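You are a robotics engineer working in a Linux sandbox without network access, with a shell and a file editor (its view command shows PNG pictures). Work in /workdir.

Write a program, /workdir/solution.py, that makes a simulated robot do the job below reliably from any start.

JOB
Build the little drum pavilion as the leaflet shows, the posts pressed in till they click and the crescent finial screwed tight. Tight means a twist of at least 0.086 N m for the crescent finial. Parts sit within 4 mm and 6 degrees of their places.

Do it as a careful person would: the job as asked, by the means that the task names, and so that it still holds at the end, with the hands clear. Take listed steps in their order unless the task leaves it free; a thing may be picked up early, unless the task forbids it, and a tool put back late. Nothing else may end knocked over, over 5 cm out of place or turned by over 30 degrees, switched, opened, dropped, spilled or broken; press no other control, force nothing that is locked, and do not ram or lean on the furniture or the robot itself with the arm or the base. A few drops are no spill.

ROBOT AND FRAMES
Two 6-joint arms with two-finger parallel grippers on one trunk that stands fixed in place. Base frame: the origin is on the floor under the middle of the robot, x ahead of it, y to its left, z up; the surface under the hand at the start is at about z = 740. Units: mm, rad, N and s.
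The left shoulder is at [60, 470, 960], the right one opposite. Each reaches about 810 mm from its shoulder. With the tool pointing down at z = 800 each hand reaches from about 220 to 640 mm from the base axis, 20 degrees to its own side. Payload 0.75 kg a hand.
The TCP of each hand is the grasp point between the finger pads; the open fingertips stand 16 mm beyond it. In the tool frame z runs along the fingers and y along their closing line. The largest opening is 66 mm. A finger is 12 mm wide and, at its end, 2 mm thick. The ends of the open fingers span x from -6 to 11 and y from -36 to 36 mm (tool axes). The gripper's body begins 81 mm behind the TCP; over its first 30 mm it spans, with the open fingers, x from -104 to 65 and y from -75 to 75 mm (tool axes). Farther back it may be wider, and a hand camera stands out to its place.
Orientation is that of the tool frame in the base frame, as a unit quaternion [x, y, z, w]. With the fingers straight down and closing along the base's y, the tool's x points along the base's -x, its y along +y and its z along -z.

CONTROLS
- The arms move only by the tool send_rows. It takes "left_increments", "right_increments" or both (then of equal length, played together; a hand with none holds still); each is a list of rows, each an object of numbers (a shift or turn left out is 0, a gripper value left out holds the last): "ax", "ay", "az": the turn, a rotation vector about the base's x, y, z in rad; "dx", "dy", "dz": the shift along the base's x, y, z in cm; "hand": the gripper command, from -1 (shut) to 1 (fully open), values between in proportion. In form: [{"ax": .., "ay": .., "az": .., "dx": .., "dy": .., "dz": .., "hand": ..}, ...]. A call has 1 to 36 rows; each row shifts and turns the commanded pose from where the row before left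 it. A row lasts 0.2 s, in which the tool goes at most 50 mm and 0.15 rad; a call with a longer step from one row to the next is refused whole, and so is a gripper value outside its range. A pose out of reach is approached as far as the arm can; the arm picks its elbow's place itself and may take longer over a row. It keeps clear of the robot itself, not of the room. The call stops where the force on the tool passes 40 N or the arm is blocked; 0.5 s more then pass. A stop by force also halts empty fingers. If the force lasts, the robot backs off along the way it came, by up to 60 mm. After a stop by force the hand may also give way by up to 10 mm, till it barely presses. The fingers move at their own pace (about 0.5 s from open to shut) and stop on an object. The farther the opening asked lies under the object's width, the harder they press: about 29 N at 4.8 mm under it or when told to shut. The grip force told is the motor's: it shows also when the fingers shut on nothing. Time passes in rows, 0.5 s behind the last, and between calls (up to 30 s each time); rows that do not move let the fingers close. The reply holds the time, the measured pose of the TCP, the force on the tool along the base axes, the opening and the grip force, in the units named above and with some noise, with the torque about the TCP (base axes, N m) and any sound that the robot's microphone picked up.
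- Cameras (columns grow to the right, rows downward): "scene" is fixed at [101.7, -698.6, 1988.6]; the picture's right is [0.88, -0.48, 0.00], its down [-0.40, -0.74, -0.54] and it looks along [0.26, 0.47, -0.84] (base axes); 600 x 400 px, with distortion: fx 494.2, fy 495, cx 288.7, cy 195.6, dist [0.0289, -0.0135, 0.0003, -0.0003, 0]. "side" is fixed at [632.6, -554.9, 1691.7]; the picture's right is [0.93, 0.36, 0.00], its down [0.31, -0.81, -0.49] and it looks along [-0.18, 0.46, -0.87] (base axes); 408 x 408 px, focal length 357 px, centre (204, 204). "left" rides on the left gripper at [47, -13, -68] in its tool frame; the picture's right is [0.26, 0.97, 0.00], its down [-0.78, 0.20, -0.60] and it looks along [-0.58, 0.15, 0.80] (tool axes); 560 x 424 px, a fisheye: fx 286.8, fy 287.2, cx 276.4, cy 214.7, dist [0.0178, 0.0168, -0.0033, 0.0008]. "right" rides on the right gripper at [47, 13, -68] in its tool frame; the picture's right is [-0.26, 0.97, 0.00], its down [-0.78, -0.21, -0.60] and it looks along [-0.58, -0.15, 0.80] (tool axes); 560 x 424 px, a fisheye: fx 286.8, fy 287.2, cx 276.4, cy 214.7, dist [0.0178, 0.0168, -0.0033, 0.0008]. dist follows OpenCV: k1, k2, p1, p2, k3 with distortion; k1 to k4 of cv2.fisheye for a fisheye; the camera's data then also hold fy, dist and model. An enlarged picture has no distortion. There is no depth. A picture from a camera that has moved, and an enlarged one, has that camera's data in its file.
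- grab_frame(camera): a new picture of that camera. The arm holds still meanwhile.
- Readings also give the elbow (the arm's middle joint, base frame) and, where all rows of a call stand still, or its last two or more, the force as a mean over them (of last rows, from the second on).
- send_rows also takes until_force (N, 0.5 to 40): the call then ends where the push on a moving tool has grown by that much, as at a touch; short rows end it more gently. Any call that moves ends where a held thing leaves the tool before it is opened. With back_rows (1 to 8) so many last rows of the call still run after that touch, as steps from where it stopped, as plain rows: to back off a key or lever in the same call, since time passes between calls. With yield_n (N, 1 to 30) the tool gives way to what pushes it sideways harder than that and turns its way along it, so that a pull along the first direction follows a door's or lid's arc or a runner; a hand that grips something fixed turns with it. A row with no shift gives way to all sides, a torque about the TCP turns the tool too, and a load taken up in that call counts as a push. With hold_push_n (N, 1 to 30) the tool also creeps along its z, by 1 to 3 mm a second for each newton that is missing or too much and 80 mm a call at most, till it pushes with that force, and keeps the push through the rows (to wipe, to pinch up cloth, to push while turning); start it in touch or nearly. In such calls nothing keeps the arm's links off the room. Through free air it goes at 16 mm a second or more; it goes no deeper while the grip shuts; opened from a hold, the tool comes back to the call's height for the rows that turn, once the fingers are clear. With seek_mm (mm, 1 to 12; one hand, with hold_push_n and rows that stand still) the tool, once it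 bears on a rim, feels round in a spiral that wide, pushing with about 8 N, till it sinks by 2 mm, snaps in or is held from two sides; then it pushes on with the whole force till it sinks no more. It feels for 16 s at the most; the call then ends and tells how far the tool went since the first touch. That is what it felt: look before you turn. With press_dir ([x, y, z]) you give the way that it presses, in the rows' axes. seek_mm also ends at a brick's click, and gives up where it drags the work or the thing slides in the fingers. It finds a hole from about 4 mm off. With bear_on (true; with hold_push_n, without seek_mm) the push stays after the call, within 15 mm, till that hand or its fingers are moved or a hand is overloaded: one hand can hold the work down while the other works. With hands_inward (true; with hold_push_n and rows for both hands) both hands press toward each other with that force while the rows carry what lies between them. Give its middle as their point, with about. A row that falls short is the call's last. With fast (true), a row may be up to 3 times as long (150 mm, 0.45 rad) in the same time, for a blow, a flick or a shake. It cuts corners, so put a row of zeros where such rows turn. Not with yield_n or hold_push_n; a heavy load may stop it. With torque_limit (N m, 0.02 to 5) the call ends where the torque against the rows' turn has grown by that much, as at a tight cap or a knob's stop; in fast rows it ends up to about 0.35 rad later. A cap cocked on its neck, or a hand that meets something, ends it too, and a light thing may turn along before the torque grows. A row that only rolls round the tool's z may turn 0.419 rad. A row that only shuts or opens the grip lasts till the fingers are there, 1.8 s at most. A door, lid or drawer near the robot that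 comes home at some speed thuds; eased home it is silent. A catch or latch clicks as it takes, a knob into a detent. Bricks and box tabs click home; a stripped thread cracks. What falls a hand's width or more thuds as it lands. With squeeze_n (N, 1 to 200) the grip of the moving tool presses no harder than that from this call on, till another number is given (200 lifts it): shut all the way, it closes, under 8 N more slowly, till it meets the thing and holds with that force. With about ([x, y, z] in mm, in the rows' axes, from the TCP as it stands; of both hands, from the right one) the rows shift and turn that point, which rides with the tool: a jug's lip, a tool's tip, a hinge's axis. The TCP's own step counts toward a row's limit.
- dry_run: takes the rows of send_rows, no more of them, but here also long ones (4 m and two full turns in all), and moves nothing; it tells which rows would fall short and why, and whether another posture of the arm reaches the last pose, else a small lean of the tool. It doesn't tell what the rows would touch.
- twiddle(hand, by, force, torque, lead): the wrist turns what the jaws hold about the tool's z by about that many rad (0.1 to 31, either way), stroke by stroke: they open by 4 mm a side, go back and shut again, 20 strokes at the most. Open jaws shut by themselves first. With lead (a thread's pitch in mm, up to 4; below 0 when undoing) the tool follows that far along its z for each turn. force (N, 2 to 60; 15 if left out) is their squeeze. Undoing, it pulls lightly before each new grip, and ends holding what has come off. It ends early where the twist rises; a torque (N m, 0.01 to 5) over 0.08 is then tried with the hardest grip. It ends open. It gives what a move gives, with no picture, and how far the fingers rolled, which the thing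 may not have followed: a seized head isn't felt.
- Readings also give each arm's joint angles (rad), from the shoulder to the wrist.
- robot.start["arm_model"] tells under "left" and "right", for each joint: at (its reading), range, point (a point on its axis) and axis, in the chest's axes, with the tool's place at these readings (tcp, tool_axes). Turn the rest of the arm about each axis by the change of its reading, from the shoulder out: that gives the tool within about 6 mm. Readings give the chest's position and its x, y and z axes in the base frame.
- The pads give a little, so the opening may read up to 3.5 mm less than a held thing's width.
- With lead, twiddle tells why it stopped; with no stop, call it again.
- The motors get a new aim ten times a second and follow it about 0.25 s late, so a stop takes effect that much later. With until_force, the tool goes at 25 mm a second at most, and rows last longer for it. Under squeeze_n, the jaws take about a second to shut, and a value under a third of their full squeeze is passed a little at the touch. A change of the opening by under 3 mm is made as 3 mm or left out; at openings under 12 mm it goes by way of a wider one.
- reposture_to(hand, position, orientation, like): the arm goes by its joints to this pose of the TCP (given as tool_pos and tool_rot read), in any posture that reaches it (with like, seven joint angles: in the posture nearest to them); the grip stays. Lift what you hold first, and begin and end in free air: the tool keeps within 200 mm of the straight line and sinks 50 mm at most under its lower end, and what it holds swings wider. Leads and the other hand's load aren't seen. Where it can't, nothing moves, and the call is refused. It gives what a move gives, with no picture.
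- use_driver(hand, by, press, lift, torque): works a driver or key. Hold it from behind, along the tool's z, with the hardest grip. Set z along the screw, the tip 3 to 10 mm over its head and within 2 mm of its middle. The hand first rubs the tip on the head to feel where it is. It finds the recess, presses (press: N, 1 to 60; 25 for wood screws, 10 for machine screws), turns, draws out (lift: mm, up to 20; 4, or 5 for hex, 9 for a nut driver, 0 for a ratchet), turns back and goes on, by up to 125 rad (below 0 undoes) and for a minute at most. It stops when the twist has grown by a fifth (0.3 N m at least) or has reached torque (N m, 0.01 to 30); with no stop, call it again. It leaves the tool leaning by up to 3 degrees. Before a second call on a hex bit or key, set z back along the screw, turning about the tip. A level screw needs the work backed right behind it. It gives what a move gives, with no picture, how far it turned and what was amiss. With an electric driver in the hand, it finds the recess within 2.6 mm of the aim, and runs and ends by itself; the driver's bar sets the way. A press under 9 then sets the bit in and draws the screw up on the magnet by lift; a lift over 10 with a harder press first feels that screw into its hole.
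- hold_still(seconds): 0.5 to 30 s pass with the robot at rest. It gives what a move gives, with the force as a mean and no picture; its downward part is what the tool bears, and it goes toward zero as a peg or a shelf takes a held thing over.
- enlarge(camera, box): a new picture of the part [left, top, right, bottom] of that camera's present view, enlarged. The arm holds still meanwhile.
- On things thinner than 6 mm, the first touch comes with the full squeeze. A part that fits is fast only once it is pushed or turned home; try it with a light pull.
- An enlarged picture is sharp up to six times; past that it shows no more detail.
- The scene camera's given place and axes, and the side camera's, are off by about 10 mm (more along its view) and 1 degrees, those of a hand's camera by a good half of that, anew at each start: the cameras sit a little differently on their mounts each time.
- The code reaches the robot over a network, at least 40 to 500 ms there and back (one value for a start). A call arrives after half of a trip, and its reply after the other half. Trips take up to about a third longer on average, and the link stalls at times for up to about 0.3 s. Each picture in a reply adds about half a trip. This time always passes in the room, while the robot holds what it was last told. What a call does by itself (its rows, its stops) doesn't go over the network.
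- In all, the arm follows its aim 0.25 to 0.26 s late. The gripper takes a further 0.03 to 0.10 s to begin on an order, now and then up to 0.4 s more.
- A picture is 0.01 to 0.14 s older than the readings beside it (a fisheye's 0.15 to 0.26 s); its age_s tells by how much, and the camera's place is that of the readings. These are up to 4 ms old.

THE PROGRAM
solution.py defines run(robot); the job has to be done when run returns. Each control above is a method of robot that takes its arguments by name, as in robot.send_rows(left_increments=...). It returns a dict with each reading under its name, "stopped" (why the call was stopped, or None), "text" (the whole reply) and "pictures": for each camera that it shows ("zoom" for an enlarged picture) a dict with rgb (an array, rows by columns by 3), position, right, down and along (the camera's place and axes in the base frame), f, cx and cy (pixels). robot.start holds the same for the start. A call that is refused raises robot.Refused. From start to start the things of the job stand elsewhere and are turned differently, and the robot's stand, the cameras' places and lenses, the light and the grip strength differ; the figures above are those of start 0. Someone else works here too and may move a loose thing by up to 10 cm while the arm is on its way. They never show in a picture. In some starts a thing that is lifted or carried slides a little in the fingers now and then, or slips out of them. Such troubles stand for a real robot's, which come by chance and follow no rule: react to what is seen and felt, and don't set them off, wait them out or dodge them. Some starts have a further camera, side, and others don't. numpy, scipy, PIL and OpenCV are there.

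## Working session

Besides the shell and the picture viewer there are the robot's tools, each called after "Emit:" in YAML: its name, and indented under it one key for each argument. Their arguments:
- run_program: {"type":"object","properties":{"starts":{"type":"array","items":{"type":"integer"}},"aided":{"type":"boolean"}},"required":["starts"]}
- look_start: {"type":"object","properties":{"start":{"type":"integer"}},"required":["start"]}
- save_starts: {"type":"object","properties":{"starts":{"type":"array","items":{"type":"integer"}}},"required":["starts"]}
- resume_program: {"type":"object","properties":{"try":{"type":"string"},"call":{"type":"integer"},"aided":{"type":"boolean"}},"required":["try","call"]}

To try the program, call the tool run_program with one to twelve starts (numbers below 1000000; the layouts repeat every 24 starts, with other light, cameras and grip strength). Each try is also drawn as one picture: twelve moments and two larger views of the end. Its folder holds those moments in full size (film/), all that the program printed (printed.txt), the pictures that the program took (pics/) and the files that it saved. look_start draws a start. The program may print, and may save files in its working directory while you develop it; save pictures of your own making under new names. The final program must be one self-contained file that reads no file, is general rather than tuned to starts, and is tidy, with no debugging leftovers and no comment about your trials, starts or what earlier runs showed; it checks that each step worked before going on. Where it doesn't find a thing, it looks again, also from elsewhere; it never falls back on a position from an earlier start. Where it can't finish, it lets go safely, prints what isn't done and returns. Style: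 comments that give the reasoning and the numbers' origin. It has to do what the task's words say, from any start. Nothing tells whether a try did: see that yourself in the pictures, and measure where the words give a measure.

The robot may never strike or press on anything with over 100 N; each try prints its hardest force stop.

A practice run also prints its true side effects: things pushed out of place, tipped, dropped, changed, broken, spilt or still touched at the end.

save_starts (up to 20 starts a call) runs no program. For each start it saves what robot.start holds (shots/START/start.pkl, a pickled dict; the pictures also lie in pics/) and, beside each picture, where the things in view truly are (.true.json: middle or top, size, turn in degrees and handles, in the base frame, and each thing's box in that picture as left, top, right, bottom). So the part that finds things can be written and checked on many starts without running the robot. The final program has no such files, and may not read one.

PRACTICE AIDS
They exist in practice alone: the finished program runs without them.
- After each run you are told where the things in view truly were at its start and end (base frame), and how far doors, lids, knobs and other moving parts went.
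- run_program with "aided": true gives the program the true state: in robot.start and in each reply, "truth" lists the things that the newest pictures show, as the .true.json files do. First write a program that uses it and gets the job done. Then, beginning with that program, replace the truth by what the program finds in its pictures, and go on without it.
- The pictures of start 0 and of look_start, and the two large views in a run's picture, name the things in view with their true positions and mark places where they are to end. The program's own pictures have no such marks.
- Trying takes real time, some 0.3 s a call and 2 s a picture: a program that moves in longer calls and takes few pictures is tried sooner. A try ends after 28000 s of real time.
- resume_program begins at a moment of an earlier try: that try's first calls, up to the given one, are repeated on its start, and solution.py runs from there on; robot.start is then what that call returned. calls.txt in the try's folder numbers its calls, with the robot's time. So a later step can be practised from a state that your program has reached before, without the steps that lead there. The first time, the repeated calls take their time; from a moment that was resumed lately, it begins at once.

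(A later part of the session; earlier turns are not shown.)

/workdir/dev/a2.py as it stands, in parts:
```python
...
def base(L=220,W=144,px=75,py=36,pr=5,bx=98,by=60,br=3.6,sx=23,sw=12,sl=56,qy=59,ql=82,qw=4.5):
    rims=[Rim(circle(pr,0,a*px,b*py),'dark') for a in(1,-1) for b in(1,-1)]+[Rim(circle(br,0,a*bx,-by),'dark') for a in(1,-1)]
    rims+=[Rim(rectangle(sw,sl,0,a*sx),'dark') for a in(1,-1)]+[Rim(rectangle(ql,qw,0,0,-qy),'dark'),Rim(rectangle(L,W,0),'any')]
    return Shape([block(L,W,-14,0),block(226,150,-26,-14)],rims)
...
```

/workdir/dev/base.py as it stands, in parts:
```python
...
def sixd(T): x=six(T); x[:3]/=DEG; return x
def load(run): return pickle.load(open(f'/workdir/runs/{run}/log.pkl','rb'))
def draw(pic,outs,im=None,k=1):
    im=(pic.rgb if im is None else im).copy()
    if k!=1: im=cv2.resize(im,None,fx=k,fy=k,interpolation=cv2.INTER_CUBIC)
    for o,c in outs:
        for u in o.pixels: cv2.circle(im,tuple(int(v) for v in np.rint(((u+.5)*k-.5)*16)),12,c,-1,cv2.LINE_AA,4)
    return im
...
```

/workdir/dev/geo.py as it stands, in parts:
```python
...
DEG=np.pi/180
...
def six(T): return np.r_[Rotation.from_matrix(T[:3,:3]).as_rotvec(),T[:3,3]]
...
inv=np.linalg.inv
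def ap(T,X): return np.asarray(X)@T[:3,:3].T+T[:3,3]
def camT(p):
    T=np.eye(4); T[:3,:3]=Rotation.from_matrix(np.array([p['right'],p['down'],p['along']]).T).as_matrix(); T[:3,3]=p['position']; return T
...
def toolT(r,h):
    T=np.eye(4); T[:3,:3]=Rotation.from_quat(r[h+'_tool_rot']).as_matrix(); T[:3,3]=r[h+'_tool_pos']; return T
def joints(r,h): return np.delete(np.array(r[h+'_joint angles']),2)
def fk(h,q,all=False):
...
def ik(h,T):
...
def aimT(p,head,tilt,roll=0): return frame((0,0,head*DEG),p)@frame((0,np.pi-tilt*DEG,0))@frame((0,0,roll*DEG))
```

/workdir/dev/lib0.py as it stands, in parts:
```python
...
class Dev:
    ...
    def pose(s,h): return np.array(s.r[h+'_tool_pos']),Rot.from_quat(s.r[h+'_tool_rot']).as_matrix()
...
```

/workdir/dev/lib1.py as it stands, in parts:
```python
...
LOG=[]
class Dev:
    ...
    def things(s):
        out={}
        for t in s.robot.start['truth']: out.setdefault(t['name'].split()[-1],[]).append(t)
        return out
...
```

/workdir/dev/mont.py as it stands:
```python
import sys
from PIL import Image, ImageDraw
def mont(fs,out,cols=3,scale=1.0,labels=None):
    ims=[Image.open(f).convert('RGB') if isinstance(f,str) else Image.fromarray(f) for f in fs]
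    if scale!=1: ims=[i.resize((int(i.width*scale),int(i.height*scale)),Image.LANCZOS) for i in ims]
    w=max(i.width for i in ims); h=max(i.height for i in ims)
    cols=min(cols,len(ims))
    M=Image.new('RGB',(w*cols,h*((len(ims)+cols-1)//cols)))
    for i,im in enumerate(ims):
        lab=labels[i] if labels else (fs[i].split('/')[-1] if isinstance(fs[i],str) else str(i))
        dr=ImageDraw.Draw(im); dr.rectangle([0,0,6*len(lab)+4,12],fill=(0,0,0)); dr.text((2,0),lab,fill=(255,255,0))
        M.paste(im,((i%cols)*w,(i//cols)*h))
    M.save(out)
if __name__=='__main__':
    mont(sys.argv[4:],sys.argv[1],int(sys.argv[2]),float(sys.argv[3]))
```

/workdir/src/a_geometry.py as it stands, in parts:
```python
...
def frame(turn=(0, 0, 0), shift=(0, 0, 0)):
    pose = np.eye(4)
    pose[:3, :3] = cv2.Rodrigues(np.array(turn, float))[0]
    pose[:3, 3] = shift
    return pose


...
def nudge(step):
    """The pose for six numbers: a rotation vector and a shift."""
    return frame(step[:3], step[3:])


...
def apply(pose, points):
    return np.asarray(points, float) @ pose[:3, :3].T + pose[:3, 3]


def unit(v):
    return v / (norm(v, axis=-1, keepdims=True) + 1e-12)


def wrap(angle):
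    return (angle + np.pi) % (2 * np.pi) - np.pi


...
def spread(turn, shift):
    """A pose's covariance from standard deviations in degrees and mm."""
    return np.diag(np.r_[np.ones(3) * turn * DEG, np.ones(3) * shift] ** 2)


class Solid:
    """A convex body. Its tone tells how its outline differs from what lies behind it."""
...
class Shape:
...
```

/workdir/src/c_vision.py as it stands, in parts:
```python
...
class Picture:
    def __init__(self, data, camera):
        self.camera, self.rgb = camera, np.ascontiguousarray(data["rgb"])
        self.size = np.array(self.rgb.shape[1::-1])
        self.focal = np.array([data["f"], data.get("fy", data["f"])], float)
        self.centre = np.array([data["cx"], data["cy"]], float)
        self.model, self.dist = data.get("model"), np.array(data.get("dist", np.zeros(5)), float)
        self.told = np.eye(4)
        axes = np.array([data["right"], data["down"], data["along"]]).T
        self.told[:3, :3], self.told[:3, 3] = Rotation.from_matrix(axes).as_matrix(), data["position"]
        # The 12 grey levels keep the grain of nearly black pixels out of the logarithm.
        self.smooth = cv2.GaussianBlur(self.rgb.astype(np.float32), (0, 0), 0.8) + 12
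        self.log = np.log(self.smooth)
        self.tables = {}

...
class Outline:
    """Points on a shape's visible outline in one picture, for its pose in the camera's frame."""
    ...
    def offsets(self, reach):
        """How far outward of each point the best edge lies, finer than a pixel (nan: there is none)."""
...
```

```bash
cd /workdir && sed -i 's/self.centre = np.array(\[data\["cx"\], data\["cy"\]\], float)/self.centre = np.array([data["cx"], data["cy"]], float) - 0.5  # told from the corner of the first pixel/' src/c_vision.py && export OMP_NUM_THREADS=1 OPENBLAS_NUM_THREADS=1 && python3 dev/a2.py | tail -6 | head -2 && cat > dev/a3.py <<'E'
exec(open('/workdir/dev/base.py').read())
from scipy.optimize import least_squares
D=pickle.load(open('tmp/basefits.pkl','rb'))
Bs={'start2':at(443,46,766,-11*DEG),'start9':at(488,-42,766,-91*DEG)}
for st,B in Bs.items():
  for h in('left','right'):
    d=[x for x in D if x[0].endswith(st) and x[1]==h and (x[6] is not None or x[0][:3]=='003')]
    Ts=[geo.toolT(x[2],h) for x in d]; qs=[geo.ik(h,T) if geo.ik(h,T) is not None else geo.joints(x[2],h) for T,x in zip(Ts,d)]
    M=np.array([sixd(inv(T)@x[3]) for T,x in zip(Ts,d)]); print(st,h,'told mount',M.mean(0),M.std(0))
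    Mm=inv(Ts[0])@d[0][3]
    def res(p,show=False):
        r=[]
        for q,x,T in zip(qs,d,Ts):
            C=geo.fk(h,q+p[:6]*DEG)@inv(T)@x[3]@frame(p[6:9]*DEG,p[9:12])
            Ct=B@at(p[12],p[13],0,p[14]*DEG)@inv(x[4])
            r.append(sixd(Mm@inv(C)@Ct@inv(Mm)))
        r=np.array(r)
        if show: print(np.c_[r,qs] if h=='left' and st=='start2' else r.std(0))
        return np.r_[(r/[.2,.2,.2,1,1,1]).ravel(),p/([5]*6+[.5]*3+[4]*3+[.4]*3)]
    print('raw',np.sqrt((res(np.zeros(15))[:-15].reshape(-1,6)**2).mean(0))*[.2,.2,.2,1,1,1])
    r=least_squares(res,np.zeros(15)); print(r.x); res(r.x,True)
E
python3 dev/a3.py
```

```text
[[ 0.13  0.16  0.13  0.1  -0.1  -0.37 -0.08 -0.03  0.05 -0.1  -0.17 -0.11  0.15 -0.01 -0.05 -0.15 -0.1  -0.14 -0.05  0.05  0.14  0.05 -0.04 -0.14  0.25  0.05 -0.11  0.41]
 [-0.09 -0.26  0.16 -0.05  0.09  0.03  0.02 -0.05  0.07  0.06  0.09  0.09  0.02 -0.01  0.06  0.07  0.06  0.14 -0.04 -0.08  0.13  0.03  0.07  0.13  0.05 -0.12  0.08  0.06]
start2 left told mount [-31.13 -24.09  72.47  47.97 -12.25 -67.32] [0.1  0.17 0.13 0.58 0.55 0.76]
raw [2.57 1.97 1.29 5.28 6.03 3.2 ]
[ 0.22 -1.51  1.79  1.63 -3.16 -0.1   0.45 -0.17 -0.18  2.82 -5.45  5.22  1.24 -0.82 -0.93]
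[[-0.16  0.37  0.07  1.15  0.11  0.99  0.85  0.75  0.9   0.01  1.49  0.03]
 [ 0.08  0.24  0.08  0.88 -0.4   1.51  0.82  0.77  0.87  0.02  1.52 -0.69]
 [ 0.03 -0.   -0.15  1.53  1.84  1.94  0.87  0.82  0.77  0.01  1.55  0.75]
 [-0.16  0.05  0.06 -1.23 -0.22 -0.41  0.87  0.32  1.8  -0.03  0.61  0.07]
 [-0.13  0.1  -0.11 -0.13 -2.85  1.64  0.79  0.86  0.7   0.01  1.62 -1.59]
 [ 0.34  0.21 -0.11 -0.39  5.07  0.81  0.88  1.02  0.39 -0.01  1.73  1.62]
 [-0.03  0.06  0.22  0.98  1.31 -0.16  0.64  0.51  1.45  0.34  1.02 -1.08]
 [-0.2   0.08 -0.18  1.46 -0.55 -0.44  1.07  0.56  1.33 -0.34  1.1   1.19]
 [ 1.23 -1.19 -0.25 -2.48 -0.83 -6.97  0.92  1.05  0.24 -0.06  1.89  0.49]
 [-0.4  -0.29 -0.12  0.83 -0.55 -0.34  0.74  0.52  1.41  0.24  1.19 -2.4 ]
 [-0.01 -0.18 -0.05  0.35 -0.66  0.6   0.93  0.45  1.61 -0.13  0.78  0.6 ]
 [-0.    0.37  0.09  0.24  0.26  0.63  0.87  0.65  1.04  0.02  1.46  0.03]
 [-0.31 -0.07 -0.04 -0.33 -0.89  0.77  0.86  0.5   1.55  0.01  0.86  0.01]
 [ 0.15  0.04  0.09 -1.79 -0.97 -0.15  0.88  0.18  2.18 -0.09  0.19  0.13]
 [-0.05  0.    0.25  0.74  1.79 -0.24  0.53  0.39  1.78  0.64  0.8  -1.41]
 [-0.18 -0.01 -0.13  1.25 -2.24 -0.46  1.18  0.45  1.67 -0.62  0.83  1.42]
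 [-0.04 -0.03  0.12  0.64 -0.78  0.55  0.76  0.56  1.29  0.02  1.14 -1.65]
 [-0.05  0.28  0.02 -0.49  1.48  0.59  0.9   0.66  1.11 -0.02  1.21  1.65]
 [ 0.08 -0.1   0.09 -1.92 -0.53  0.99  0.78  0.75  0.86 -0.01  1.4  -2.84]
 [-0.14  0.13  0.05 -1.16 -0.24 -1.38  0.91  0.29  1.24  0.01  1.54  0.07]]
start2 right told mount [-25.67 -33.36 100.81  47.2   12.08 -68.72] [0.02 0.05 0.05 0.48 0.17 0.24]
raw [0.57 0.33 0.82 2.99 0.59 0.85]
[ 0.12  0.01 -0.25  0.03  0.23 -0.55  0.42  0.29  0.2  -0.01  1.8   1.95 -0.02 -0.   -0.17]
[0.04 0.14 0.06 0.38 0.3  0.5 ]
start9 left told mount [-31.17 -23.92  72.5   48.18 -12.31 -67.4 ] [0.05 0.09 0.03 0.43 0.32 0.25]
raw [0.9  1.95 0.93 6.81 1.85 6.93]
[ 0.07  0.74 -1.16 -1.    1.6  -0.1   1.17 -0.45 -0.3  -2.62  4.36  8.07 -0.06 -0.08  0.25]
[0.05 0.13 0.09 0.74 0.8  0.59]
start9 right told mount [-25.79 -33.37 100.8   47.06  12.4  -68.51] [0.11 0.07 0.05 0.49 0.29 0.26]
raw [0.69 0.44 1.59 6.36 5.43 1.85]
[ 0.23 -0.25  0.44 -0.17 -0.98 -1.56  0.38 -0.28 -0.32  4.96  3.03  4.27 -0.02  0.07  0.38]
[0.11 0.15 0.1  0.35 0.5  0.42]
```

```bash
cd /workdir && export OMP_NUM_THREADS=1 OPENBLAS_NUM_THREADS=1 && cat > dev/a4.py <<'E'
exec(open('/workdir/dev/base.py').read())
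def fingers(o,xa=-4.,xb=4.,ya=0.,yb=2.,Xa=-20.,Xb=22.,Ya=0.,Yb=20.,yc=2.,Yc=20.,zt=16.):
    S=[]
    for s in(1,-1):
        P=[(xa,ya,zt),(xb,ya,zt),(xa,yc,zt),(xb,yb,zt),(Xa,Ya,-40),(Xb,Ya,-40),(Xa,Yc,-40),(Xb,Yb,-40)]
        S.append(Solid([(x,s*(o/2+y),z) for x,y,z in P],'dark'))
    return Shape(S)
M={}
for h in('left','right'):
    A=[]
    for s in range(20):
        st=pickle.load(open(f'shots/{s}/start.pkl','rb')); A.append(six(inv(geo.toolT(st,h))@geo.camT(st['pictures'][h])))
    M[h]=nudge(np.mean(A,0))
    if __name__=='__main__': print(h,np.round(np.mean(A,0),4).tolist(),np.std(A,0),M[h][:3,:3].T.round(4).tolist())
if __name__=='__main__':
  L=load('004_start2'); ims=[]
  for e in L:
    if e[0]=='pic' and e[3]['tag']=='fing' and e[1]=='right' and e[2]['right_opening']>30:
        pic=Picture(e[3],e[1]); g=inv(M['right']@frame(np.array([.42,.29,.2])*DEG,(0,1.8,1.95)))
        ims.append(draw(pic,[(Outline(pic,fingers(e[2]['right_opening']),g),(0,255,0))],im=np.uint8(255*(pic.rgb/255)**.6)))
  mont(ims,'tmp/a.png',2,1)
E
python3 dev/a4.py
```

```text
left [-0.5442, -0.4184, 1.2642, 47.5079, -12.5851, -67.1039] [0.   0.   0.   0.53 0.61 0.24] [[0.2561, 0.9667, -0.0003], [-0.7756, 0.2053, -0.5969], [-0.577, 0.1531, 0.8023]]
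right [-0.4479, -0.5824, 1.76, 47.5312, 12.5446, -68.6479] [0.   0.   0.   0.53 0.39 0.26] [[-0.2567, 0.9665, -0.0], [-0.7757, -0.206, -0.5965], [-0.5765, -0.1531, 0.8026]]
```

View /workdir/tmp/a.png

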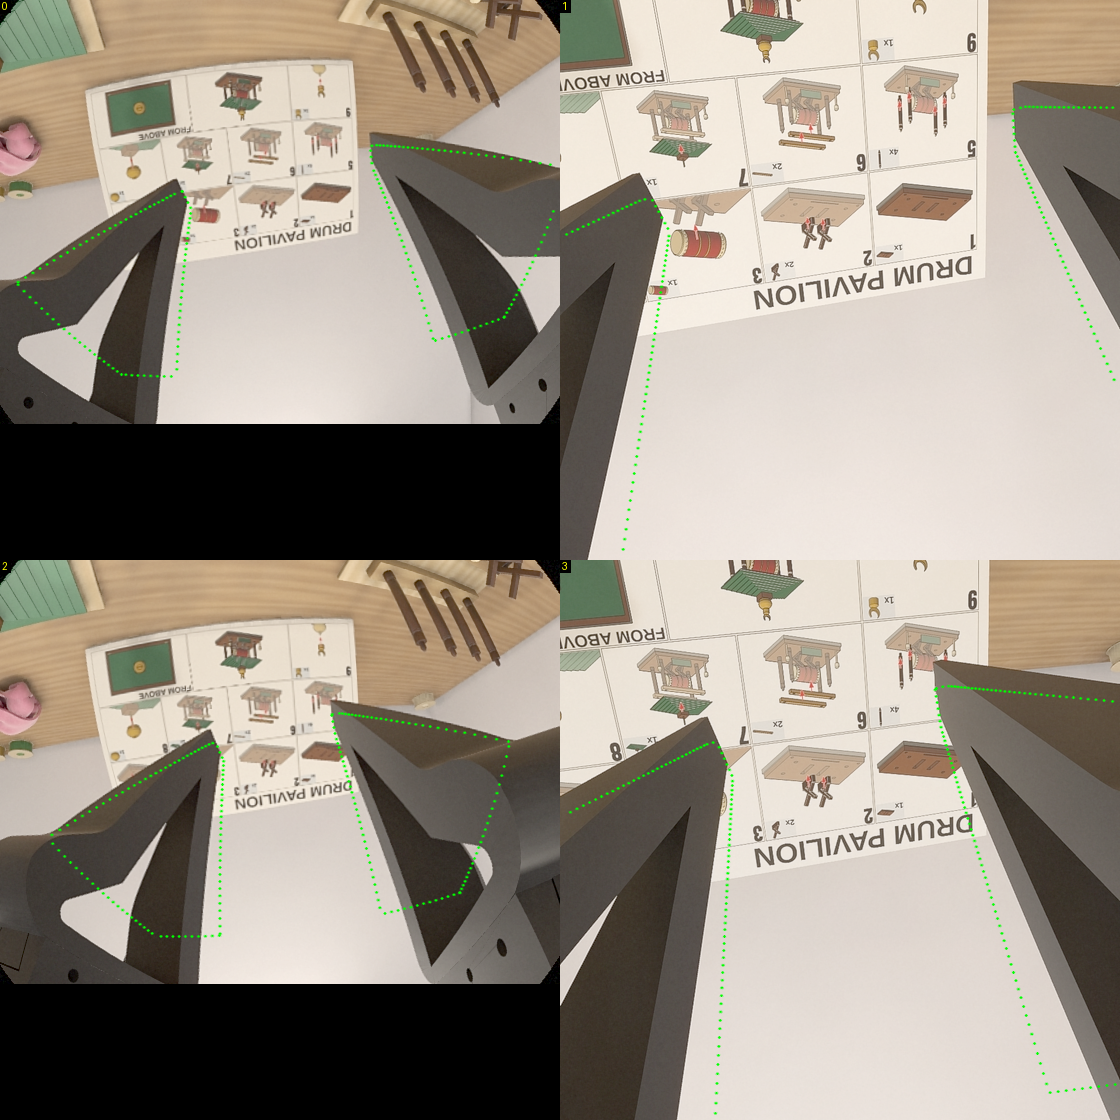

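```bash
cd /workdir && export OMP_NUM_THREADS=1 OPENBLAS_NUM_THREADS=1 && cat > dev/a5.py <<'E'
__name__='x'
exec(open('/workdir/dev/a4.py').read())
from scipy.optimize import least_squares
names=['xa','xb','ya','yb','Xa','Xb','Ya','Yb']
p=np.array([-4,8,0,2,-12,28,0,20.])
def lines(p,o):
    xa,xb,ya,yb,Xa,Xb,Ya,Yb=p; out=[]
    for s in(1,-1):
        f=lambda x,y,z:(x,s*(o/2+y),z)
        out+=[(f(xa,ya,16),f(xb,ya,16)),(f(xb,ya,16),f(xb,yb,16)),(f(xb,yb,16),f(Xb,Yb,-40)),(f(xa,ya,16),f(Xa,Ya,-40)),(f(xb,ya,16),f(Xb,Ya,-40))]
    return np.array(out)
cams=[]
for run in('004_start2','004_start9'):
    L=load(run)
    for h in('left','right'):
        cams.append([h,np.zeros(6),[(Picture(e[3],h),e[2][h+'_opening']) for e in L if e[0]=='pic' and e[3]['tag']=='fing' and e[1]==h and e[2][h+'_opening']>10]])
for s in range(20):
    if s in(2,9): continue
    st=pickle.load(open(f'shots/{s}/start.pkl','rb'))
    for h in('left','right'): cams.append([h,np.zeros(6),[(Picture(st['pictures'][h],h),st[h+'_opening'])]])
for it in range(4):
    obs=[]; sup=[]
    use=cams if it>1 else cams[:4]
    for c in use:
        h,x,vs=c; A=adj(M[h]); kw=dict(zip(names,p))
        f=Fit(vs[0][0],fingers(vs[0][1],**kw),inv(M[h]),A@spread(.6,4)@A.T); c[1]=six(inv(M[h])@inv(f.pose)); ob=[]; sup.append(f.support)
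        for pic,o in vs:
            ol=Outline(pic,fingers(o,**kw),f.pose,count=500); off=ol.offsets(12 if it==0 else 4); ok=np.isfinite(off)&(ol.points[:,2]>-25)
            ln=lines(p,o); d=np.array([norm(np.cross(ol.points-a,unit(b-a)),axis=1) for a,b in ln]); ok&=d.min(0)<.05
            ob.append((pic,o,pic.rays((ol.pixels+off[:,None]*ol.normals)[ok]),d.argmin(0)[ok]))
        obs.append(ob)
    def res(z):
        r=[]
        for i,(c,ob) in enumerate(zip(use,obs)):
            x=z[8+6*i:14+6*i]; T=inv(M[c[0]]@nudge(x))
            for pic,o,rays,idx in ob:
                ln=apply(T,lines(z[:8],o)); n=unit(np.cross(ln[:,0],ln[:,1])); r.append((rays*n[idx]).sum(1)*pic.focal[0])
            r.append(x/([.6*DEG]*3+[4]*3)*.5)
        return np.concatenate(r)
    r=least_squares(res,np.r_[p,np.ravel([c[1] for c in use])],loss='cauchy',f_scale=1.5 if it<2 else .7,x_scale='jac',max_nfev=15)
    p=r.x[:8]; X=r.x[8:].reshape(-1,6)/([DEG]*3+[1]*3); print(dict(zip(names,p.round(2).tolist())),np.median(np.abs(r.fun)),np.array(sup).min())
print(X[:4]); print(X[0::2].mean(0),X[1::2].mean(0),X.std(0),np.abs(X).max(0))
E
time python3 dev/a5.py; cat > dev/a3.py <<'E'
__name__='x'
exec(open('/workdir/dev/a4.py').read())
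from scipy.optimize import least_squares
D=pickle.load(open('tmp/basefits.pkl','rb'))
Bs={'start2':at(443,46,766,-11*DEG),'start9':at(488,-42,766,-91*DEG)}
for mode in('told','tool'):
 for st,B in Bs.items():
  for h in('left','right'):
    d=[x for x in D if x[0].endswith(st) and x[1]==h and (x[6] is not None)]
    Ts=[geo.toolT(x[2],h) if mode=='tool' else x[3]@inv(M[h]) for x in d]; qs=[geo.ik(h,T) for T in Ts]
    def res(p,show=False):
        r=[]
        for q,x,T in zip(qs,d,Ts):
            C=geo.fk(h,q+p[:6]*DEG)@M[h]@frame(p[6:9]*DEG,p[9:12])
            Ct=B@at(p[12],p[13],0,p[14]*DEG)@inv(x[4])
            r.append(sixd(inv(x[4])@inv(C)@Ct@x[4]))
        r=np.array(r)
        if show: print(mode,st,h,len(d),p,r.std(0))
        return np.r_[(r/[.15,.15,.15,.5,.5,.5]).ravel(),p/([5]*6+[.5]*3+[4]*3+[.3]*3)]
    r=least_squares(res,np.zeros(15)); res(r.x,True)
E
python3 dev/a3.py
```

```text
{'xa': 4.61, 'xb': 14.85, 'ya': -0.24, 'yb': -3.21, 'Xa': -20.26, 'Xb': -97.04, 'Ya': 6.09, 'Yb': 1054.0} 0.675587168171281 0.2033898305084746
{'xa': 4.61, 'xb': 11.34, 'ya': -1367175.45, 'yb': -4.96, 'Xa': -20.26, 'Xb': -677.67, 'Ya': 6.09, 'Yb': 14393.91} 0.8537311074879763 0.06435643564356436
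told start2 left 9 [ 0.28 -1.09  1.53  1.56 -3.15  0.27  0.39 -0.09 -0.11  1.98 -4.15  3.49  1.04 -0.71 -0.57] [0.13 0.18 0.12 0.93 0.99 0.71]
told start2 right 6 [ 0.17  0.04 -0.32 -0.04  0.29 -0.4   0.4   0.27  0.2  -0.06  1.68  1.97  0.    0.06 -0.25] [0.12 0.1  0.05 0.25 0.24 0.2 ]Traceback (most recent call last):
  File "/workdir/dev/a5.py", line 28, in <module>
    ol=Outline(pic,fingers(o,**kw),f.pose,count=500); off=ol.offsets(12 if it==0 else 4); ok=np.isfinite(off)&(ol.points[:,2]>-25)
                                                          ~~~~~~~~~~^^^^^^^^^^^^^^^^^^^^
  File "/workdir/src/c_vision.py", line 156, in offsets
    colour = sum(self.picture.sample(self.picture.smooth, line + k * beside) for k in (-1, 0, 1)) / 3
             ~~~^^^^^^^^^^^^^^^^^^^^^^^^^^^^^^^^^^^^^^^^^^^^^^^^^^^^^^^^^^^^^^^^^^^^^^^^^^^^^^^^^
  File "/workdir/src/c_vision.py", line 156, in <genexpr>
    colour = sum(self.picture.sample(self.picture.smooth, line + k * beside) for k in (-1, 0, 1)) / 3
                 ~~~~~~~~~~~~~~~~~~~^^^^^^^^^^^^^^^^^^^^^^^^^^^^^^^^^^^^^^^^
  File "/workdir/src/c_vision.py", line 63, in sample
    return cv2.remap(image, pixels[..., 0], pixels[..., 1], cv2.INTER_LINEAR, borderMode=cv2.BORDER_REPLICATE)
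           ~~~~~~~~~^^^^^^^^^^^^^^^^^^^^^^^^^^^^^^^^^^^^^^^^^^^^^^^^^^^^^^^^^^^^^^^^^^^^^^^^^^^^^^^^^^^^^^^^^^
cv2.error: OpenCV(4.12.0) /io/opencv/modules/imgproc/src/imgwarp.cpp:1703: error: (-215:Assertion failed) !_map1.empty() in function 'remap'


real	0m3.167s
user	0m2.450s
sys	0m0.712s
Traceback (most recent call last):
  File "/workdir/dev/a3.py", line 20, in <module>
    r=least_squares(res,np.zeros(15)); res(r.x,True)
  File "/workdir/dev/a3.py", line 14, in res
    C=geo.fk(h,q+p[:6]*DEG)@M[h]@frame(p[6:9]*DEG,p[9:12])
               ~^~~~~~~~~~
TypeError: unsupported operand type(s) for +: 'NoneType' and 'float'
```

```bash
cd /workdir && export OMP_NUM_THREADS=1 OPENBLAS_NUM_THREADS=1 && cat > src/b_kinematics.py <<'E'
# ---------------------------------------------------------------------------
# The arms' kinematics (lengths as in robot.start["arm_model"], less its locked third joint)
# ---------------------------------------------------------------------------
HANDS = ("left", "right")
SIDE = {"left": 1, "right": -1}
OTHER = {"left": "right", "right": "left"}
SHOULDER = {hand: np.array([60.0, 470.0 * SIDE[hand], 960.0]) for hand in HANDS}
CRANK, UPPER_ARM, FOREARM, WRIST = 59.55, 300.0, 300.0, 199.75
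JOINT_LOW = np.array([-3.054, -1.815, 0.035, -3.054, -1.832, -3.054])
JOINT_HIGH = np.array([3.054, 1.221, 3.106, 3.054, 2.199, 3.054])
# Where a hand's camera is meant to sit in the tool frame.
MOUNT = {"left": frame((-0.5442, -0.4184, 1.2642), (47.4, -12.6, -67.9)),
         "right": frame((-0.4479, -0.5824, 1.7600), (47.4, 12.6, -67.9))}


def links(hand, q):
    """The frames of the six joints, and last the tool's."""
    side = SIDE[hand]
    frames = [frame((0, 0, -side * q[0]), SHOULDER[hand])]
    for turn, shift in (((0, q[1], 0), (0, 0, 0)), ((0, q[2] - np.pi / 2, 0), (CRANK, 0, UPPER_ARM)),
                        ((-side * q[3], 0, 0), (FOREARM, 0, 0)), ((0, q[4], 0), (0, 0, 0)),
                        ((-side * q[5], 0, 0), (0, 0, 0)), ((0, np.pi / 2, 0), (WRIST, 0, 0))):
        frames.append(frames[-1] @ frame(turn, shift))
    return frames


def forward(hand, q):
    return links(hand, q)[-1]


def jacobian(hand, q):
    """The tool's turn (rows 0 to 2) and shift along the base's axes for each joint."""
    frames, side = links(hand, q), SIDE[hand]
    axes = np.array([sign * f[:3, k] for f, k, sign in zip(frames, (2, 1, 1, 0, 1, 0), (-side, 1, 1, -side, 1, -side))])
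    return np.vstack([axes.T, np.cross(axes, [frames[-1][:3, 3] - f[:3, 3] for f in frames[:6]]).T])


def inverse(hand, pose, near=None):
    """Joint angles for a tool pose, elbow up (None: too far). Of the two wrists, the one closer to near."""
    side = SIDE[hand]
    wrist = pose[:3, 3] - WRIST * pose[:3, 2] - SHOULDER[hand]
    upper, crank, span = np.hypot(CRANK, UPPER_ARM), np.arctan2(CRANK, UPPER_ARM), norm(wrist)
    if not 30 < span < upper + FOREARM:
        return None
    heading = np.arctan2(wrist[1], wrist[0])
    raised = np.arccos((upper ** 2 + span ** 2 - FOREARM ** 2) / (2 * upper * span))
    shoulder = np.arccos(wrist[2] / span) - raised - crank
    elbow = np.pi - np.arccos((upper ** 2 + FOREARM ** 2 - span ** 2) / (2 * upper * FOREARM)) + crank
    forearm = frame((0, 0, heading)) @ frame((0, shoulder + elbow - np.pi / 2, 0))
    m = (inv(forearm) @ pose @ frame((0, -np.pi / 2, 0)))[:3, :3]
    q = np.array([-side * heading, shoulder, elbow, -side * np.arctan2(m[1, 0], -m[2, 0]),
                  np.arccos(np.clip(m[0, 0], -1, 1)), -side * np.arctan2(m[0, 1], m[0, 2])])
    if near is None:
        return q
    flipped = np.r_[q[:3], wrap(q[3] + np.pi), -q[4], wrap(q[5] + np.pi)]
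    return min((q, flipped), key=lambda option: abs(option[3] - near[3]))
E
python3 - <<'E'
import re
s=open('dev/a4.py').read()
s=s.replace("        S.append(Solid(","        P=np.array(P); P[4:]=P[:4]+(P[4:]-P[:4])*1.45\n        S.append(Solid(").replace("yc=2.,Yc=20.","yc=1.5,Yc=15.")
open('dev/a4.py','w').write(s)
s=open('dev/a5.py').read()
s=s.replace("        return np.concatenate(r)","        r+=[(z[:8]-[-4,8,0,2,-12,28,0,20.])/[4,4,.5,1,8,8,3,6]*.3]*10\n        return np.concatenate(r)").replace("r.append(x/([.6*DEG]*3+[4]*3)*.5)","r+=[x/([.6*DEG]*3+[4]*3)*.3]*10")
open('dev/a5.py','w').write(s)
s=open('dev/a3.py').read()
s=s.replace("qs=[geo.ik(h,T) for T in Ts]","qs=[inverse(h,T,geo.joints(x[2],h)) for T,x in zip(Ts,d)]")
open('dev/a3.py','w').write(s)
E
time python3 dev/a5.py; python3 dev/a3.py
```

```text
{'xa': 0.4, 'xb': 10.2, 'ya': -0.27, 'yb': 1.75, 'Xa': -18.34, 'Xb': 24.32, 'Ya': 4.98, 'Yb': 22.18} 0.5135881897788379 0.3313253012048193
{'xa': 0.97, 'xb': 10.94, 'ya': -0.1, 'yb': 1.69, 'Xa': -18.94, 'Xb': 22.1, 'Ya': 5.48, 'Yb': 26.69} 0.14840175807398878 0.9215686274509803
{'xa': -1.28, 'xb': 8.67, 'ya': -0.1, 'yb': 1.7, 'Xa': -21.3, 'Xb': 19.79, 'Ya': 5.48, 'Yb': 26.55} 0.10385572502668415 0.6118421052631579
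{'xa': -1.37, 'xb': 8.59, 'ya': -0.1, 'yb': 1.69, 'Xa': -21.4, 'Xb': 19.69, 'Ya': 5.48, 'Yb': 26.56} 0.10688558491680747 0.6547619047619048
[[ 0.47  0.48 -0.79  1.67 -3.97  3.31]
 [ 0.41  0.43 -0.34 -0.18  2.09  2.24]
 [ 0.93 -0.13 -0.16 -3.41  2.56  7.21]
 [ 0.32 -0.41 -0.14  4.77  2.38  5.29]]
[ 0.01 -0.   -0.04  1.07  0.95 -0.3 ] [ 0.09  0.02 -0.12  0.38 -1.01  1.54] [0.35 0.4  0.4  3.37 4.02 6.29] [ 0.93  1.11  1.12  8.81 10.96 13.77]
told start2 left 9 [ 0.28 -1.09  1.53  1.56 -3.15  0.27  0.39 -0.09 -0.11  1.98 -4.15  3.49  1.04 -0.71 -0.57] [0.13 0.18 0.12 0.93 0.99 0.71]
told start2 right 6 [ 0.17  0.04 -0.32 -0.04  0.29 -0.4   0.4   0.27  0.2  -0.06  1.68  1.97  0.    0.06 -0.25] [0.12 0.1  0.05 0.25 0.24 0.2 ]
told start9 left 5 [ 0.13  0.63 -1.05 -1.08  1.54  0.17  1.23 -0.38 -0.23 -2.91  4.17  8.45 -0.12 -0.15  0.43] [0.08 0.13 0.08 0.59 0.53 0.38]
told start9 right 8 [ 0.29 -0.17  0.35 -0.25 -0.95 -1.42  0.37 -0.28 -0.31  4.89  3.26  4.13 -0.16  0.19  0.32] [0.19 0.08 0.05 0.38 0.16 0.31]
tool start2 left 9 [ 0.24 -1.14  1.58  1.54 -3.14  0.37  0.33 -0.15 -0.15  2.1  -4.59  3.33  1.12 -0.79 -0.41] [0.15 0.19 0.13 0.95 1.06 0.92]
tool start2 right 6 [ 0.12  0.01 -0.38 -0.06  0.34 -0.46  0.42  0.29  0.21 -0.13  1.62  2.36 -0.01  0.03 -0.25] [0.13 0.08 0.05 0.27 0.25 0.21]
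tool start9 left 5 [ 0.12  0.61 -1.07 -1.13  1.65  0.25  1.27 -0.33 -0.2  -3.    3.81  8.13 -0.08 -0.13  0.55] [0.06 0.13 0.13 0.87 0.68 0.69]
tool start9 right 8 [ 0.23 -0.16  0.22 -0.19 -0.85 -1.6   0.31 -0.22 -0.27  4.99  2.99  4.59 -0.07  0.11  0.37] [0.16 0.12 0.07 0.43 0.28 0.29]
real	0m55.480s
user	0m53.215s
sys	0m2.193s
```

```bash
cd /workdir && export OMP_NUM_THREADS=1 OPENBLAS_NUM_THREADS=1 && cat > dev/a3.py <<'E'
exec(open('/workdir/dev/base.py').read())
from scipy.optimize import least_squares
D=pickle.load(open('tmp/basefits.pkl','rb'))
B=at(443,46,766,-11*DEG); h='left'; M=MOUNT
d=[x for x in D if x[0].endswith('start2') and x[1]==h and (x[6] is not None or x[0][:3]=='003')]
del d[8]
qs=[inverse(h,x[3]@inv(M[h]),geo.joints(x[2],h)) for x in d]
def grav(q):
    f=links(h,q); J=jacobian(h,q); t=np.zeros(6)
    for m,k,pt in((.8,2,f[2][:3,3]),(.6,4,(f[2][:3,3]+f[3][:3,3])/2),(.9,6,(f[4][:3,3]*.6+.4*f[6][:3,3]))):
        for j in range(k): t[j]+=np.cross(pt-f[j][:3,3],[0,0,-9.8*m/1000])@J[:3,j]
    return t
G=[grav(q) for q in qs]
tau=[jacobian(h,q).T@np.r_[np.array(x[2][h+'_moment']),np.array(x[2][h+'_force'])/1000] for q,x in zip(qs,d)]
for name,sg in(('none',[1e-3]*24),('root',[1,1,1e-3,10,10,10]+[1e-3]*18),('grav',[1e-3]*6+[1]*6+[1e-3]*12),('gain',[1e-3]*12+[1]*6+[1e-3]*6),('play',[1e-3]*18+[1]*6),('rootT',[1e-3]*3+[10]*3+[1e-3]*18),('root+grav',[1,1,1e-3,10,10,10]+[1]*6+[1e-3]*12),('all',[1,1,1e-3,10,10,10]+[1]*18)):
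    def res(p,show=False):
        r=[]
        for q,x,g,t in zip(qs,d,G,tau):
            S=at(*SHOULDER[h])
            C=S@frame(p[15:18]*DEG,p[18:21])@inv(S)@forward(h,q+(p[:6]+p[21:27]*g+p[27:33]*(q-qs[0])+p[33:39]*np.sign(t))*DEG)@M[h]@frame(p[6:9]*DEG,p[9:12])
            r.append(sixd(inv(x[4])@inv(C)@B@at(p[12],p[13],0,p[14]*DEG)))
        r=np.array(r)
        if show: print(name,r.std(0),p[:15],p[15:][np.array(sg)>.01])
        return np.r_[(r/[.15,.15,.15,.5,.5,.5]).ravel(),(p-np.r_[np.zeros(6),.47,.48,-.79,1.67,-3.97,3.9,np.zeros(27)])/([5]*6+[.3]*3+[.5]*3+[.3]*3+sg)]
    r=least_squares(res,np.zeros(39)); res(r.x,True)
# joint stiffness and friction from the readings
for run in('004_start2','004_start9'):
  L=load(run)
  for h in HANDS:
    E=[];T=[];Vv=[];GG=[];prev=None
    for e in L:
        if e[0] not in('pic','start') and e[1]==h:
            q=inverse(h,geo.toolT(e[2],h),geo.joints(e[2],h)); c=inverse(h,forward(h,e[3]),q)
            if prev is not None and np.abs(q-c).max()<.1:
                E.append(q-c); Vv.append(c-prev); GG.append(grav(q)); T.append(jacobian(h,q).T@np.r_[np.array(e[2][h+'_moment']),np.array(e[2][h+'_force'])/1000])
            prev=c
    E,T,Vv=map(np.array,(E,T,Vv))
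    fit=[np.polyfit(E[:,j],T[:,j],1) for j in range(6)]
    print(run,h,'K',np.array(fit)[:,0],'off',np.array(fit)[:,1],'res',np.array([np.std(T[:,j]-np.polyval(fit[j],E[:,j])) for j in range(6)]))
    for s in(1,-1): print('   dir',s,'mrad',np.array([E[Vv[:,j]*s>.06,j].mean() for j in range(6)])*1e3,np.array([E[Vv[:,j]*s>.06,j].std() for j in range(6)])*1e3)
E
python3 dev/a3.py
```

```text
none [0.18 0.16 0.11 0.82 0.91 0.68] [ 0.26 -0.9   1.11  1.58 -2.94 -0.89  0.44  0.44 -0.89  1.88 -4.6   3.87  2.36 -1.67 -0.81] []
root [0.16 0.16 0.11 0.27 0.27 0.35] [-0.76 -0.37 -0.05  1.49 -2.71 -1.2   0.51  0.48 -0.89  1.95 -4.05  3.85  0.01  0.   -0.09] [  0.06   0.31 -12.65  -1.22   0.52]
grav [0.21 0.16 0.11 0.75 0.75 0.5 ] [ 0.26 -1.63  0.78  1.59 -3.01 -0.99  0.44  0.45 -0.92  1.97 -4.86  4.07  1.53 -1.04 -0.88] [ 0.    0.06  0.21  0.58 -0.32 -0.  ]
gain [0.22 0.17 0.13 0.55 0.51 0.57] [ 0.27 -1.4   1.93  1.58 -3.15 -0.96  0.44  0.45 -0.92  1.96 -5.04  4.63  1.08 -0.7  -0.87] [ 0.45 -0.01 -0.39 -0.2  -0.11  0.06]
play [0.17 0.15 0.11 0.83 0.84 0.54] [ 0.26 -1.    1.18  1.58 -2.93 -0.86  0.43  0.44 -0.88  1.86 -4.77  4.08  2.1  -1.48 -0.78] [-0.03  0.01  0.08  0.04 -0.02  0.04]
rootT [0.16 0.16 0.11 0.29 0.36 0.36] [-0.6  -0.07 -0.07  1.59 -2.75 -1.01  0.53  0.45 -0.89  1.88 -3.97  3.81  0.01  0.   -0.08] [-11.62  -0.06   0.65]
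root+grav [0.15 0.15 0.11 0.28 0.25 0.34] [-0.78 -0.11 -0.2   1.5  -2.75 -1.22  0.51  0.49 -0.89  1.96 -3.94  3.73  0.01  0.   -0.1 ] [  0.06   0.31 -12.85  -1.15   0.92   0.    -0.02   0.04  -0.17  -0.29   0.  ]
all [0.14 0.14 0.1  0.26 0.25 0.26] [-0.7  -0.27 -0.6   1.49 -2.71 -1.12  0.51  0.48 -0.86  1.88 -3.91  3.79  0.01  0.   -0.09] [  0.14   0.38 -12.82  -0.11   1.68   0.     0.01   0.07  -0.21  -0.07   0.    -0.02  -0.09   0.23   0.19   0.2    0.02  -0.     0.     0.02   0.01   0.03   0.06]
004_start2 left K [ 7.87  7.78  1.59  0.06  7.42 -0.15] off [ 0.1   0.09  0.14 -0.    0.03  0.  ] res [0.2  0.59 1.39 0.13 0.89 0.04]
   dir 1 mrad [ -6.04  -5.95 -11.21  -0.03  18.63  -4.07] [ 3.29 10.89  9.23 26.09 19.07 44.24]
   dir -1 mrad [-1.57  5.71 -5.34  2.2   9.85  2.84] [ 4.86 15.22 21.38 55.23 22.68 24.26]
004_start2 right K [-21.66  10.15  49.22  -2.19 -23.25   0.49] off [-0.44  0.14 -0.03  0.08  0.26  0.01] res [0.36 0.47 1.23 0.13 1.04 0.04]
   dir 1 mrad [ -8.71  -9.85  -9.23  14.83   7.88 -22.4 ] [ 8.03 15.93 10.22 26.13 21.42 21.66]
   dir -1 mrad [ -8.62  15.76   8.08  18.85  21.9  -16.14] [ 3.29 12.18 25.93 24.33 16.4  24.11]
004_start9 left K [ 5.03 27.91  7.09 -0.75  8.55  1.1 ] off [-0.06 -0.05  0.3  -0.05  0.27  0.  ] res [0.38 0.62 1.37 0.14 0.84 0.03]
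   dir 1 mrad [-3.77 -3.27 -2.99  2.51  6.09  2.35] [ 0.57  8.2   6.83  9.23 14.68 29.45]
   dir -1 mrad [-1.53  9.32  7.21 -5.11  7.33 -0.65] [ 4.26  7.39 11.37 34.78 10.94  8.38]
004_start9 right K [ -5.6    0.54  63.83  -0.63 -39.08  -0.34] off [-0.31  0.25 -0.42  0.05  0.26 -0.  ] res [0.41 0.5  0.94 0.12 0.89 0.03]
   dir 1 mrad [ -8.46 -17.52 -11.06  12.38  -0.14 -16.21] [ 7.75  5.47 14.09 31.22 11.66 26.62]
   dir -1 mrad [ -8.3   14.19  22.52  19.41  28.3  -10.85] [ 4.7  15.27 13.68 29.48 19.39 28.95]
```

```bash
cd /workdir && export OMP_NUM_THREADS=1 OPENBLAS_NUM_THREADS=1 && cat > dev/a6.py <<'E'
exec(open('/workdir/dev/base.py').read())
np.set_printoptions(formatter={'float':lambda x:'%5.1f'%x})
L=load('003_start2'); h='left'; prev=None;pq=None
for n,e in enumerate(L[1:65]):
    if e[0]=='pic': continue
    C=np.eye(4); C[:3,3],C[:3,:3]=e[3]
    q=inverse(h,geo.toolT(e[2],h)); c=inverse(h,C)
    tau=jacobian(h,q).T@np.r_[np.array(e[2][h+'_moment']),np.array(e[2][h+'_force'])/1000]
    if prev is not None and (n%2==1 or n>47): print(n,'dc',np.clip((c-prev)*1e3,-99,99),'e',(q-c)*1e3,'tau*10',tau*10)
    if n%2==1 or n>47 or prev is None: prev=c
E
python3 dev/a6.py
```

```text
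1 dc [  0.0   0.0   0.0   0.0   0.0   0.0] e [ -1.4 -10.2   6.1  12.9   3.4  -3.2] tau*10 [  4.9 -13.5  -8.6   1.4  -0.3  -0.0]
3 dc [  0.0   0.0   0.0   0.0   0.0   0.0] e [ -1.7  -9.9   6.4  13.0   2.8  -3.6] tau*10 [ -3.8  -6.3  -4.7  -1.6  -0.2  -0.2]
5 dc [ -3.3   4.2  -6.8   1.1   2.6  -3.8] e [ -1.8  -9.0  11.1  13.5   3.7  -3.1] tau*10 [ -0.0   0.4  14.6  -0.4   9.3   0.2]
7 dc [ -3.2   4.2  -6.8   1.1   2.6  -3.8] e [ -2.3  -5.9  11.2  14.1   0.4  -6.6] tau*10 [  3.2   2.2  15.3   0.6   8.3  -0.2]
9 dc [ -3.2   4.2  -6.9   1.1   2.7  -3.8] e [ -2.4  -8.0  14.5  15.4  -0.5 -15.6] tau*10 [ -3.6   3.8  17.5  -1.9   9.5  -0.2]
11 dc [  3.2  -4.2   6.9  -1.1  -2.7   3.8] e [ -5.7  -3.0   6.1  16.5   3.0 -19.4] tau*10 [  2.2   1.3   8.4  -0.1   4.7  -0.3]
13 dc [  3.2  -4.2   6.8  -1.1  -2.6   3.8] e [ -7.2   2.4  -1.7  15.3   7.8 -18.4] tau*10 [ -1.8  -6.8 -13.7  -0.3  -6.2   0.1]
15 dc [  3.3  -4.2   6.8  -1.1  -2.6   3.8] e [ -9.2   5.7  -0.9  20.3   6.6 -23.1] tau*10 [ -1.3  -6.7 -12.0   0.1  -5.1   0.0]
17 dc [ -3.1  -4.4   7.1   1.0  -2.7  -3.7] e [ -5.4   9.5  -1.8  17.8   6.2 -18.0] tau*10 [  2.5  -2.9 -15.9   0.7  -9.1  -0.0]
19 dc [ -3.1  -4.4   7.0   1.1  -2.7  -3.7] e [ -2.8  13.4   2.2  17.8   4.7 -17.4] tau*10 [  0.6   1.5 -18.7   0.3 -12.1   0.2]
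21 dc [ -3.2  -4.3   7.0   1.1  -2.6  -3.7] e [ -1.4  18.1  -4.1  13.4   9.9 -12.9] tau*10 [ -1.4   1.8 -16.8  -0.8 -11.0  -0.1]
23 dc [  3.2   4.3  -7.0  -1.1   2.6   3.7] e [ -4.8  13.4   3.1  14.5   7.4 -16.8] tau*10 [  0.8   5.9  -2.8   0.1  -4.1  -0.1]
25 dc [  3.1   4.4  -7.0  -1.1   2.7   3.7] e [ -8.0   6.6  12.4  19.1   1.4 -20.7] tau*10 [  0.3   9.2   7.0  -0.2   1.3  -0.3]
27 dc [  3.1   4.4  -7.1  -1.0   2.7   3.7] e [ -8.4   3.1  10.7  17.3   3.0 -20.0] tau*10 [ -0.5   9.0  14.7   0.2   5.8   0.3]
29 dc [  0.0  -2.7  -3.0  -0.0   5.6   0.0] e [ -7.6   5.7  12.4  17.9   0.5 -19.6] tau*10 [ -0.0  10.9  14.0  -0.0   5.0   0.0]
31 dc [  0.0  -2.6  -3.0  -0.0   5.7   0.0] e [ -7.5   7.7  10.8  17.8   0.0 -19.3] tau*10 [ -2.0   8.8  11.1  -0.5   3.6   0.2]
33 dc [  0.0  -2.6  -3.1  -0.0   5.7   0.0] e [ -7.0  10.7  11.3  16.3  -0.9 -17.9] tau*10 [  2.6  12.8  11.4   1.2   2.5   0.3]
35 dc [  0.0   2.6   3.1   0.0  -5.7  -0.0] e [ -7.5   7.4   7.0  17.8   4.2 -19.2] tau*10 [ -0.1   4.7   3.0  -0.3   0.6  -0.3]
37 dc [  0.0   2.6   3.0   0.0  -5.7  -0.0] e [ -7.4   5.3   1.7  17.7  11.6 -19.0] tau*10 [ -0.5   1.1   1.8   0.2   1.8   0.3]
39 dc [  0.0   2.7   3.0   0.0  -5.6  -0.0] e [ -6.9   0.9   2.4  18.6   6.2 -20.0] tau*10 [  2.5  -1.5  -1.9   0.8   0.1  -0.1]
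41 dc [  2.3   0.0  -0.0  -7.4   0.0  26.2] e [ -8.3   1.0   2.2  17.9   7.6 -21.0] tau*10 [ -0.9  -5.3  -0.9   0.1   0.5   0.1]
43 dc [  2.3   0.1  -0.1  -7.4   0.2  26.2] e [ -8.2   2.6   2.9  19.4   1.5 -21.9] tau*10 [  4.4  -3.7  -7.8   1.9  -4.4   0.3]
45 dc [ -2.3  -0.1   0.1   7.4  -0.2 -26.2] e [ -6.0   1.7   3.9  13.4   6.0  -7.4] tau*10 [ -0.4  -0.5  -4.1   0.0  -1.6   0.2]
47 dc [ -2.3  -0.0   0.0   7.4  -0.0 -26.2] e [ -5.5   1.5   5.0  22.6   1.3 -18.8] tau*10 [  2.5  -3.9  -7.6  -0.3  -2.9  -0.8]
48 dc [ 41.7  99.0 -99.0  -2.4  99.0  42.9] e [ -5.7 -13.4  30.0  14.3 -14.5  -7.4] tau*10 [  1.6  10.9  21.7  -0.4  15.5  -0.2]
50 dc [-29.9  -8.3  15.2  -0.0  -6.9 -99.0] e [ -2.5  12.0 -17.1  17.2  22.0   0.7] tau*10 [ -0.2   7.5  15.6   0.1  11.4   0.1]
52 dc [ 50.1  76.6 -99.0   0.0  65.3  99.0] e [ -2.6  -9.6  24.4   5.7 -14.9  -0.7] tau*10 [ -3.8   6.3  18.3  -1.0  15.9   0.1]
54 dc [ -7.7 -99.0  99.0 -35.6 -99.0 -99.0] e [ -0.5  15.3  -2.4   9.4  13.0  -6.4] tau*10 [ -1.8   4.6 -14.8  -1.0  -9.5  -0.3]
56 dc [-70.0  99.0 -99.0  35.6  99.0 -99.0] e [ -2.7  31.7 -52.0   9.5  54.7   5.1] tau*10 [ -3.1  11.2  22.3  -0.7  18.4   0.2]
58 dc [ -0.0   0.0   0.0   0.0   0.0  99.0] e [ -3.1  26.3  -5.9  17.4   7.1 -12.8] tau*10 [  1.1  -7.5 -20.1  -0.1 -17.8  -0.3]
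59 dc [ 76.1  99.0 -99.0   0.0  99.0  99.0] e [  2.7   4.3 -11.1  -8.3   6.2  -0.0] tau*10 [  2.5 -12.5  -6.6   1.3  -0.3   0.2]
61 dc [-99.0 -99.0  99.0  99.0 -99.0 -99.0] e [ -5.6  35.5 -23.7  12.3  27.7  -8.7] tau*10 [ -6.8   2.8 -18.0  -0.7 -15.4  -0.2]
63 dc [ 99.0  94.2 -99.0 -99.0  99.0  99.0] e [  4.2  -6.7  15.3  -3.9  -4.3   1.7] tau*10 [ -0.7  -2.8   6.0   0.9   6.7   0.3]
```

```bash
cd /workdir && cat > dev/e3.py <<'E'
import sys
def main(d):
    sys.stdout=open('out.txt','w',buffering=1)
    np.set_printoptions(formatter={'float':lambda x:'%5.1f'%x})
    robot=d.robot; h='left'
    other=lambda r:[l for l in r['text'].split('\n') if not l.startswith(('left_','right_','chest','clock','left joints'))]
    T=aimT((430,110,900),-44,25)
    def repost(T):
        d.r=robot.reposture_to(hand=h,position=list(map(float,T[:3,3])),orientation=list(map(float,Rotation.from_matrix(T[:3,:3]).as_quat()))); d.q[h]=ik(h,T); show('repost')
    def show(tag):
        q=ik(h,toolT(d.r,h)); print(tag,'t',d.r['clock'],'e',(q-d.q[h])*1e3,'q',(q-q0)*1e3,'p',toolT(d.r,h)[:3,3]-fk(h,q0)[:3,3],'F',np.array(d.r[h+'_force']),d.r['stopped'] or '',other(d.r) or '')
    def path(qs,tag,**k):
        so=sys.stdout; sys.stdout=open('/dev/null','w'); d.path(h,qs,**k); sys.stdout=so; show(tag)
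    def line(T,n,tag,**k):
        A=fk(h,d.q[h]); w=six(T@inv(A))[:3]; qs=[]
        for t in np.arange(1,n+1)/n:
            B=frame(w*t)@A; B[:3,3]=A[:3,3]*(1-t)+t*T[:3,3]; qs.append(ik(h,B))
        path(qs,tag,**k)
    q0=ik(h,T); repost(T)
    print(robot.dry_run(left_increments=[{'dx':1}])['text']); print(robot.dry_run(left_increments=[{'dx':1},{'dx':60}])['text'])
    one=np.ones(6)
    for s in(1,-1):
        path([q0+s*one*.02*k for k in(1,2,3)],'big%d'%s)
        for k in range(3): path([d.q[h]+s*.002*one],'small')
        path([d.q[h]+s*.002*one*k for k in range(1,9)],'ramp')
    alt=np.array([1,-1,1,-1,-1,1])
    path([q0+alt*.06],'alt+'); path([q0+alt*.06*(1-k/10) for k in range(1,11)],'alt0')
    path([q0-alt*.06],'alt-'); path([q0-alt*.06*(1-k/10) for k in range(1,11)],'alt0')
    amp=np.array([6,25,20,8,10,15])*1e-3
    for rep in range(2):
        path([q0+amp*(-1)**(k//2+rep)*(1-k//2/7) for k in range(16)],'dither')
    repost(fk(h,q0))
    th=d.things(); b=th['base'][0]; B=frame((0,0,b['yaw']*DEG),(*b['centre'][:2],766))
    P=ap(B,[-50,15,0]); hd=heading(h,P)
    T=aimT(P+[0,0,50],hd,20); q0=ik(h,T); line(T,8,'above',hand=-1)
    line(aimT(P+[0,0,-20],hd,20),10,'touch',until_force=8)
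    print(robot.dry_run(left_increments=[{'dz':200}])['text'])
    d.q[h]=ik(h,toolT(d.r,h)); path([d.q[h]],'zero'); line(T,6,'up'); repost(T)
    print(robot.dry_run(left_increments=[{'dz':200}])['text'],T[:3,3])
    for z in(25,15,5,-5,-15,-25,-40): line(aimT(P+[0,0,z],hd,20),3,'z%d'%z)
    d.pic(h,tag='press')
    line(aimT(P+[-60,30,-40],hd,20),10,'drag'); print([t for t in d.pic(h,tag='press') and LOG[-1][3]['truth'] if 'base' in t['name']])
    line(aimT(P+[-30,15,80],hd,20),10,'up'); repost(aimT(P+[-30,15,100],hd,20))
E
cat dev/geo.py dev/lib1.py dev/e3.py > solution.py
```

```text
(no output)
```

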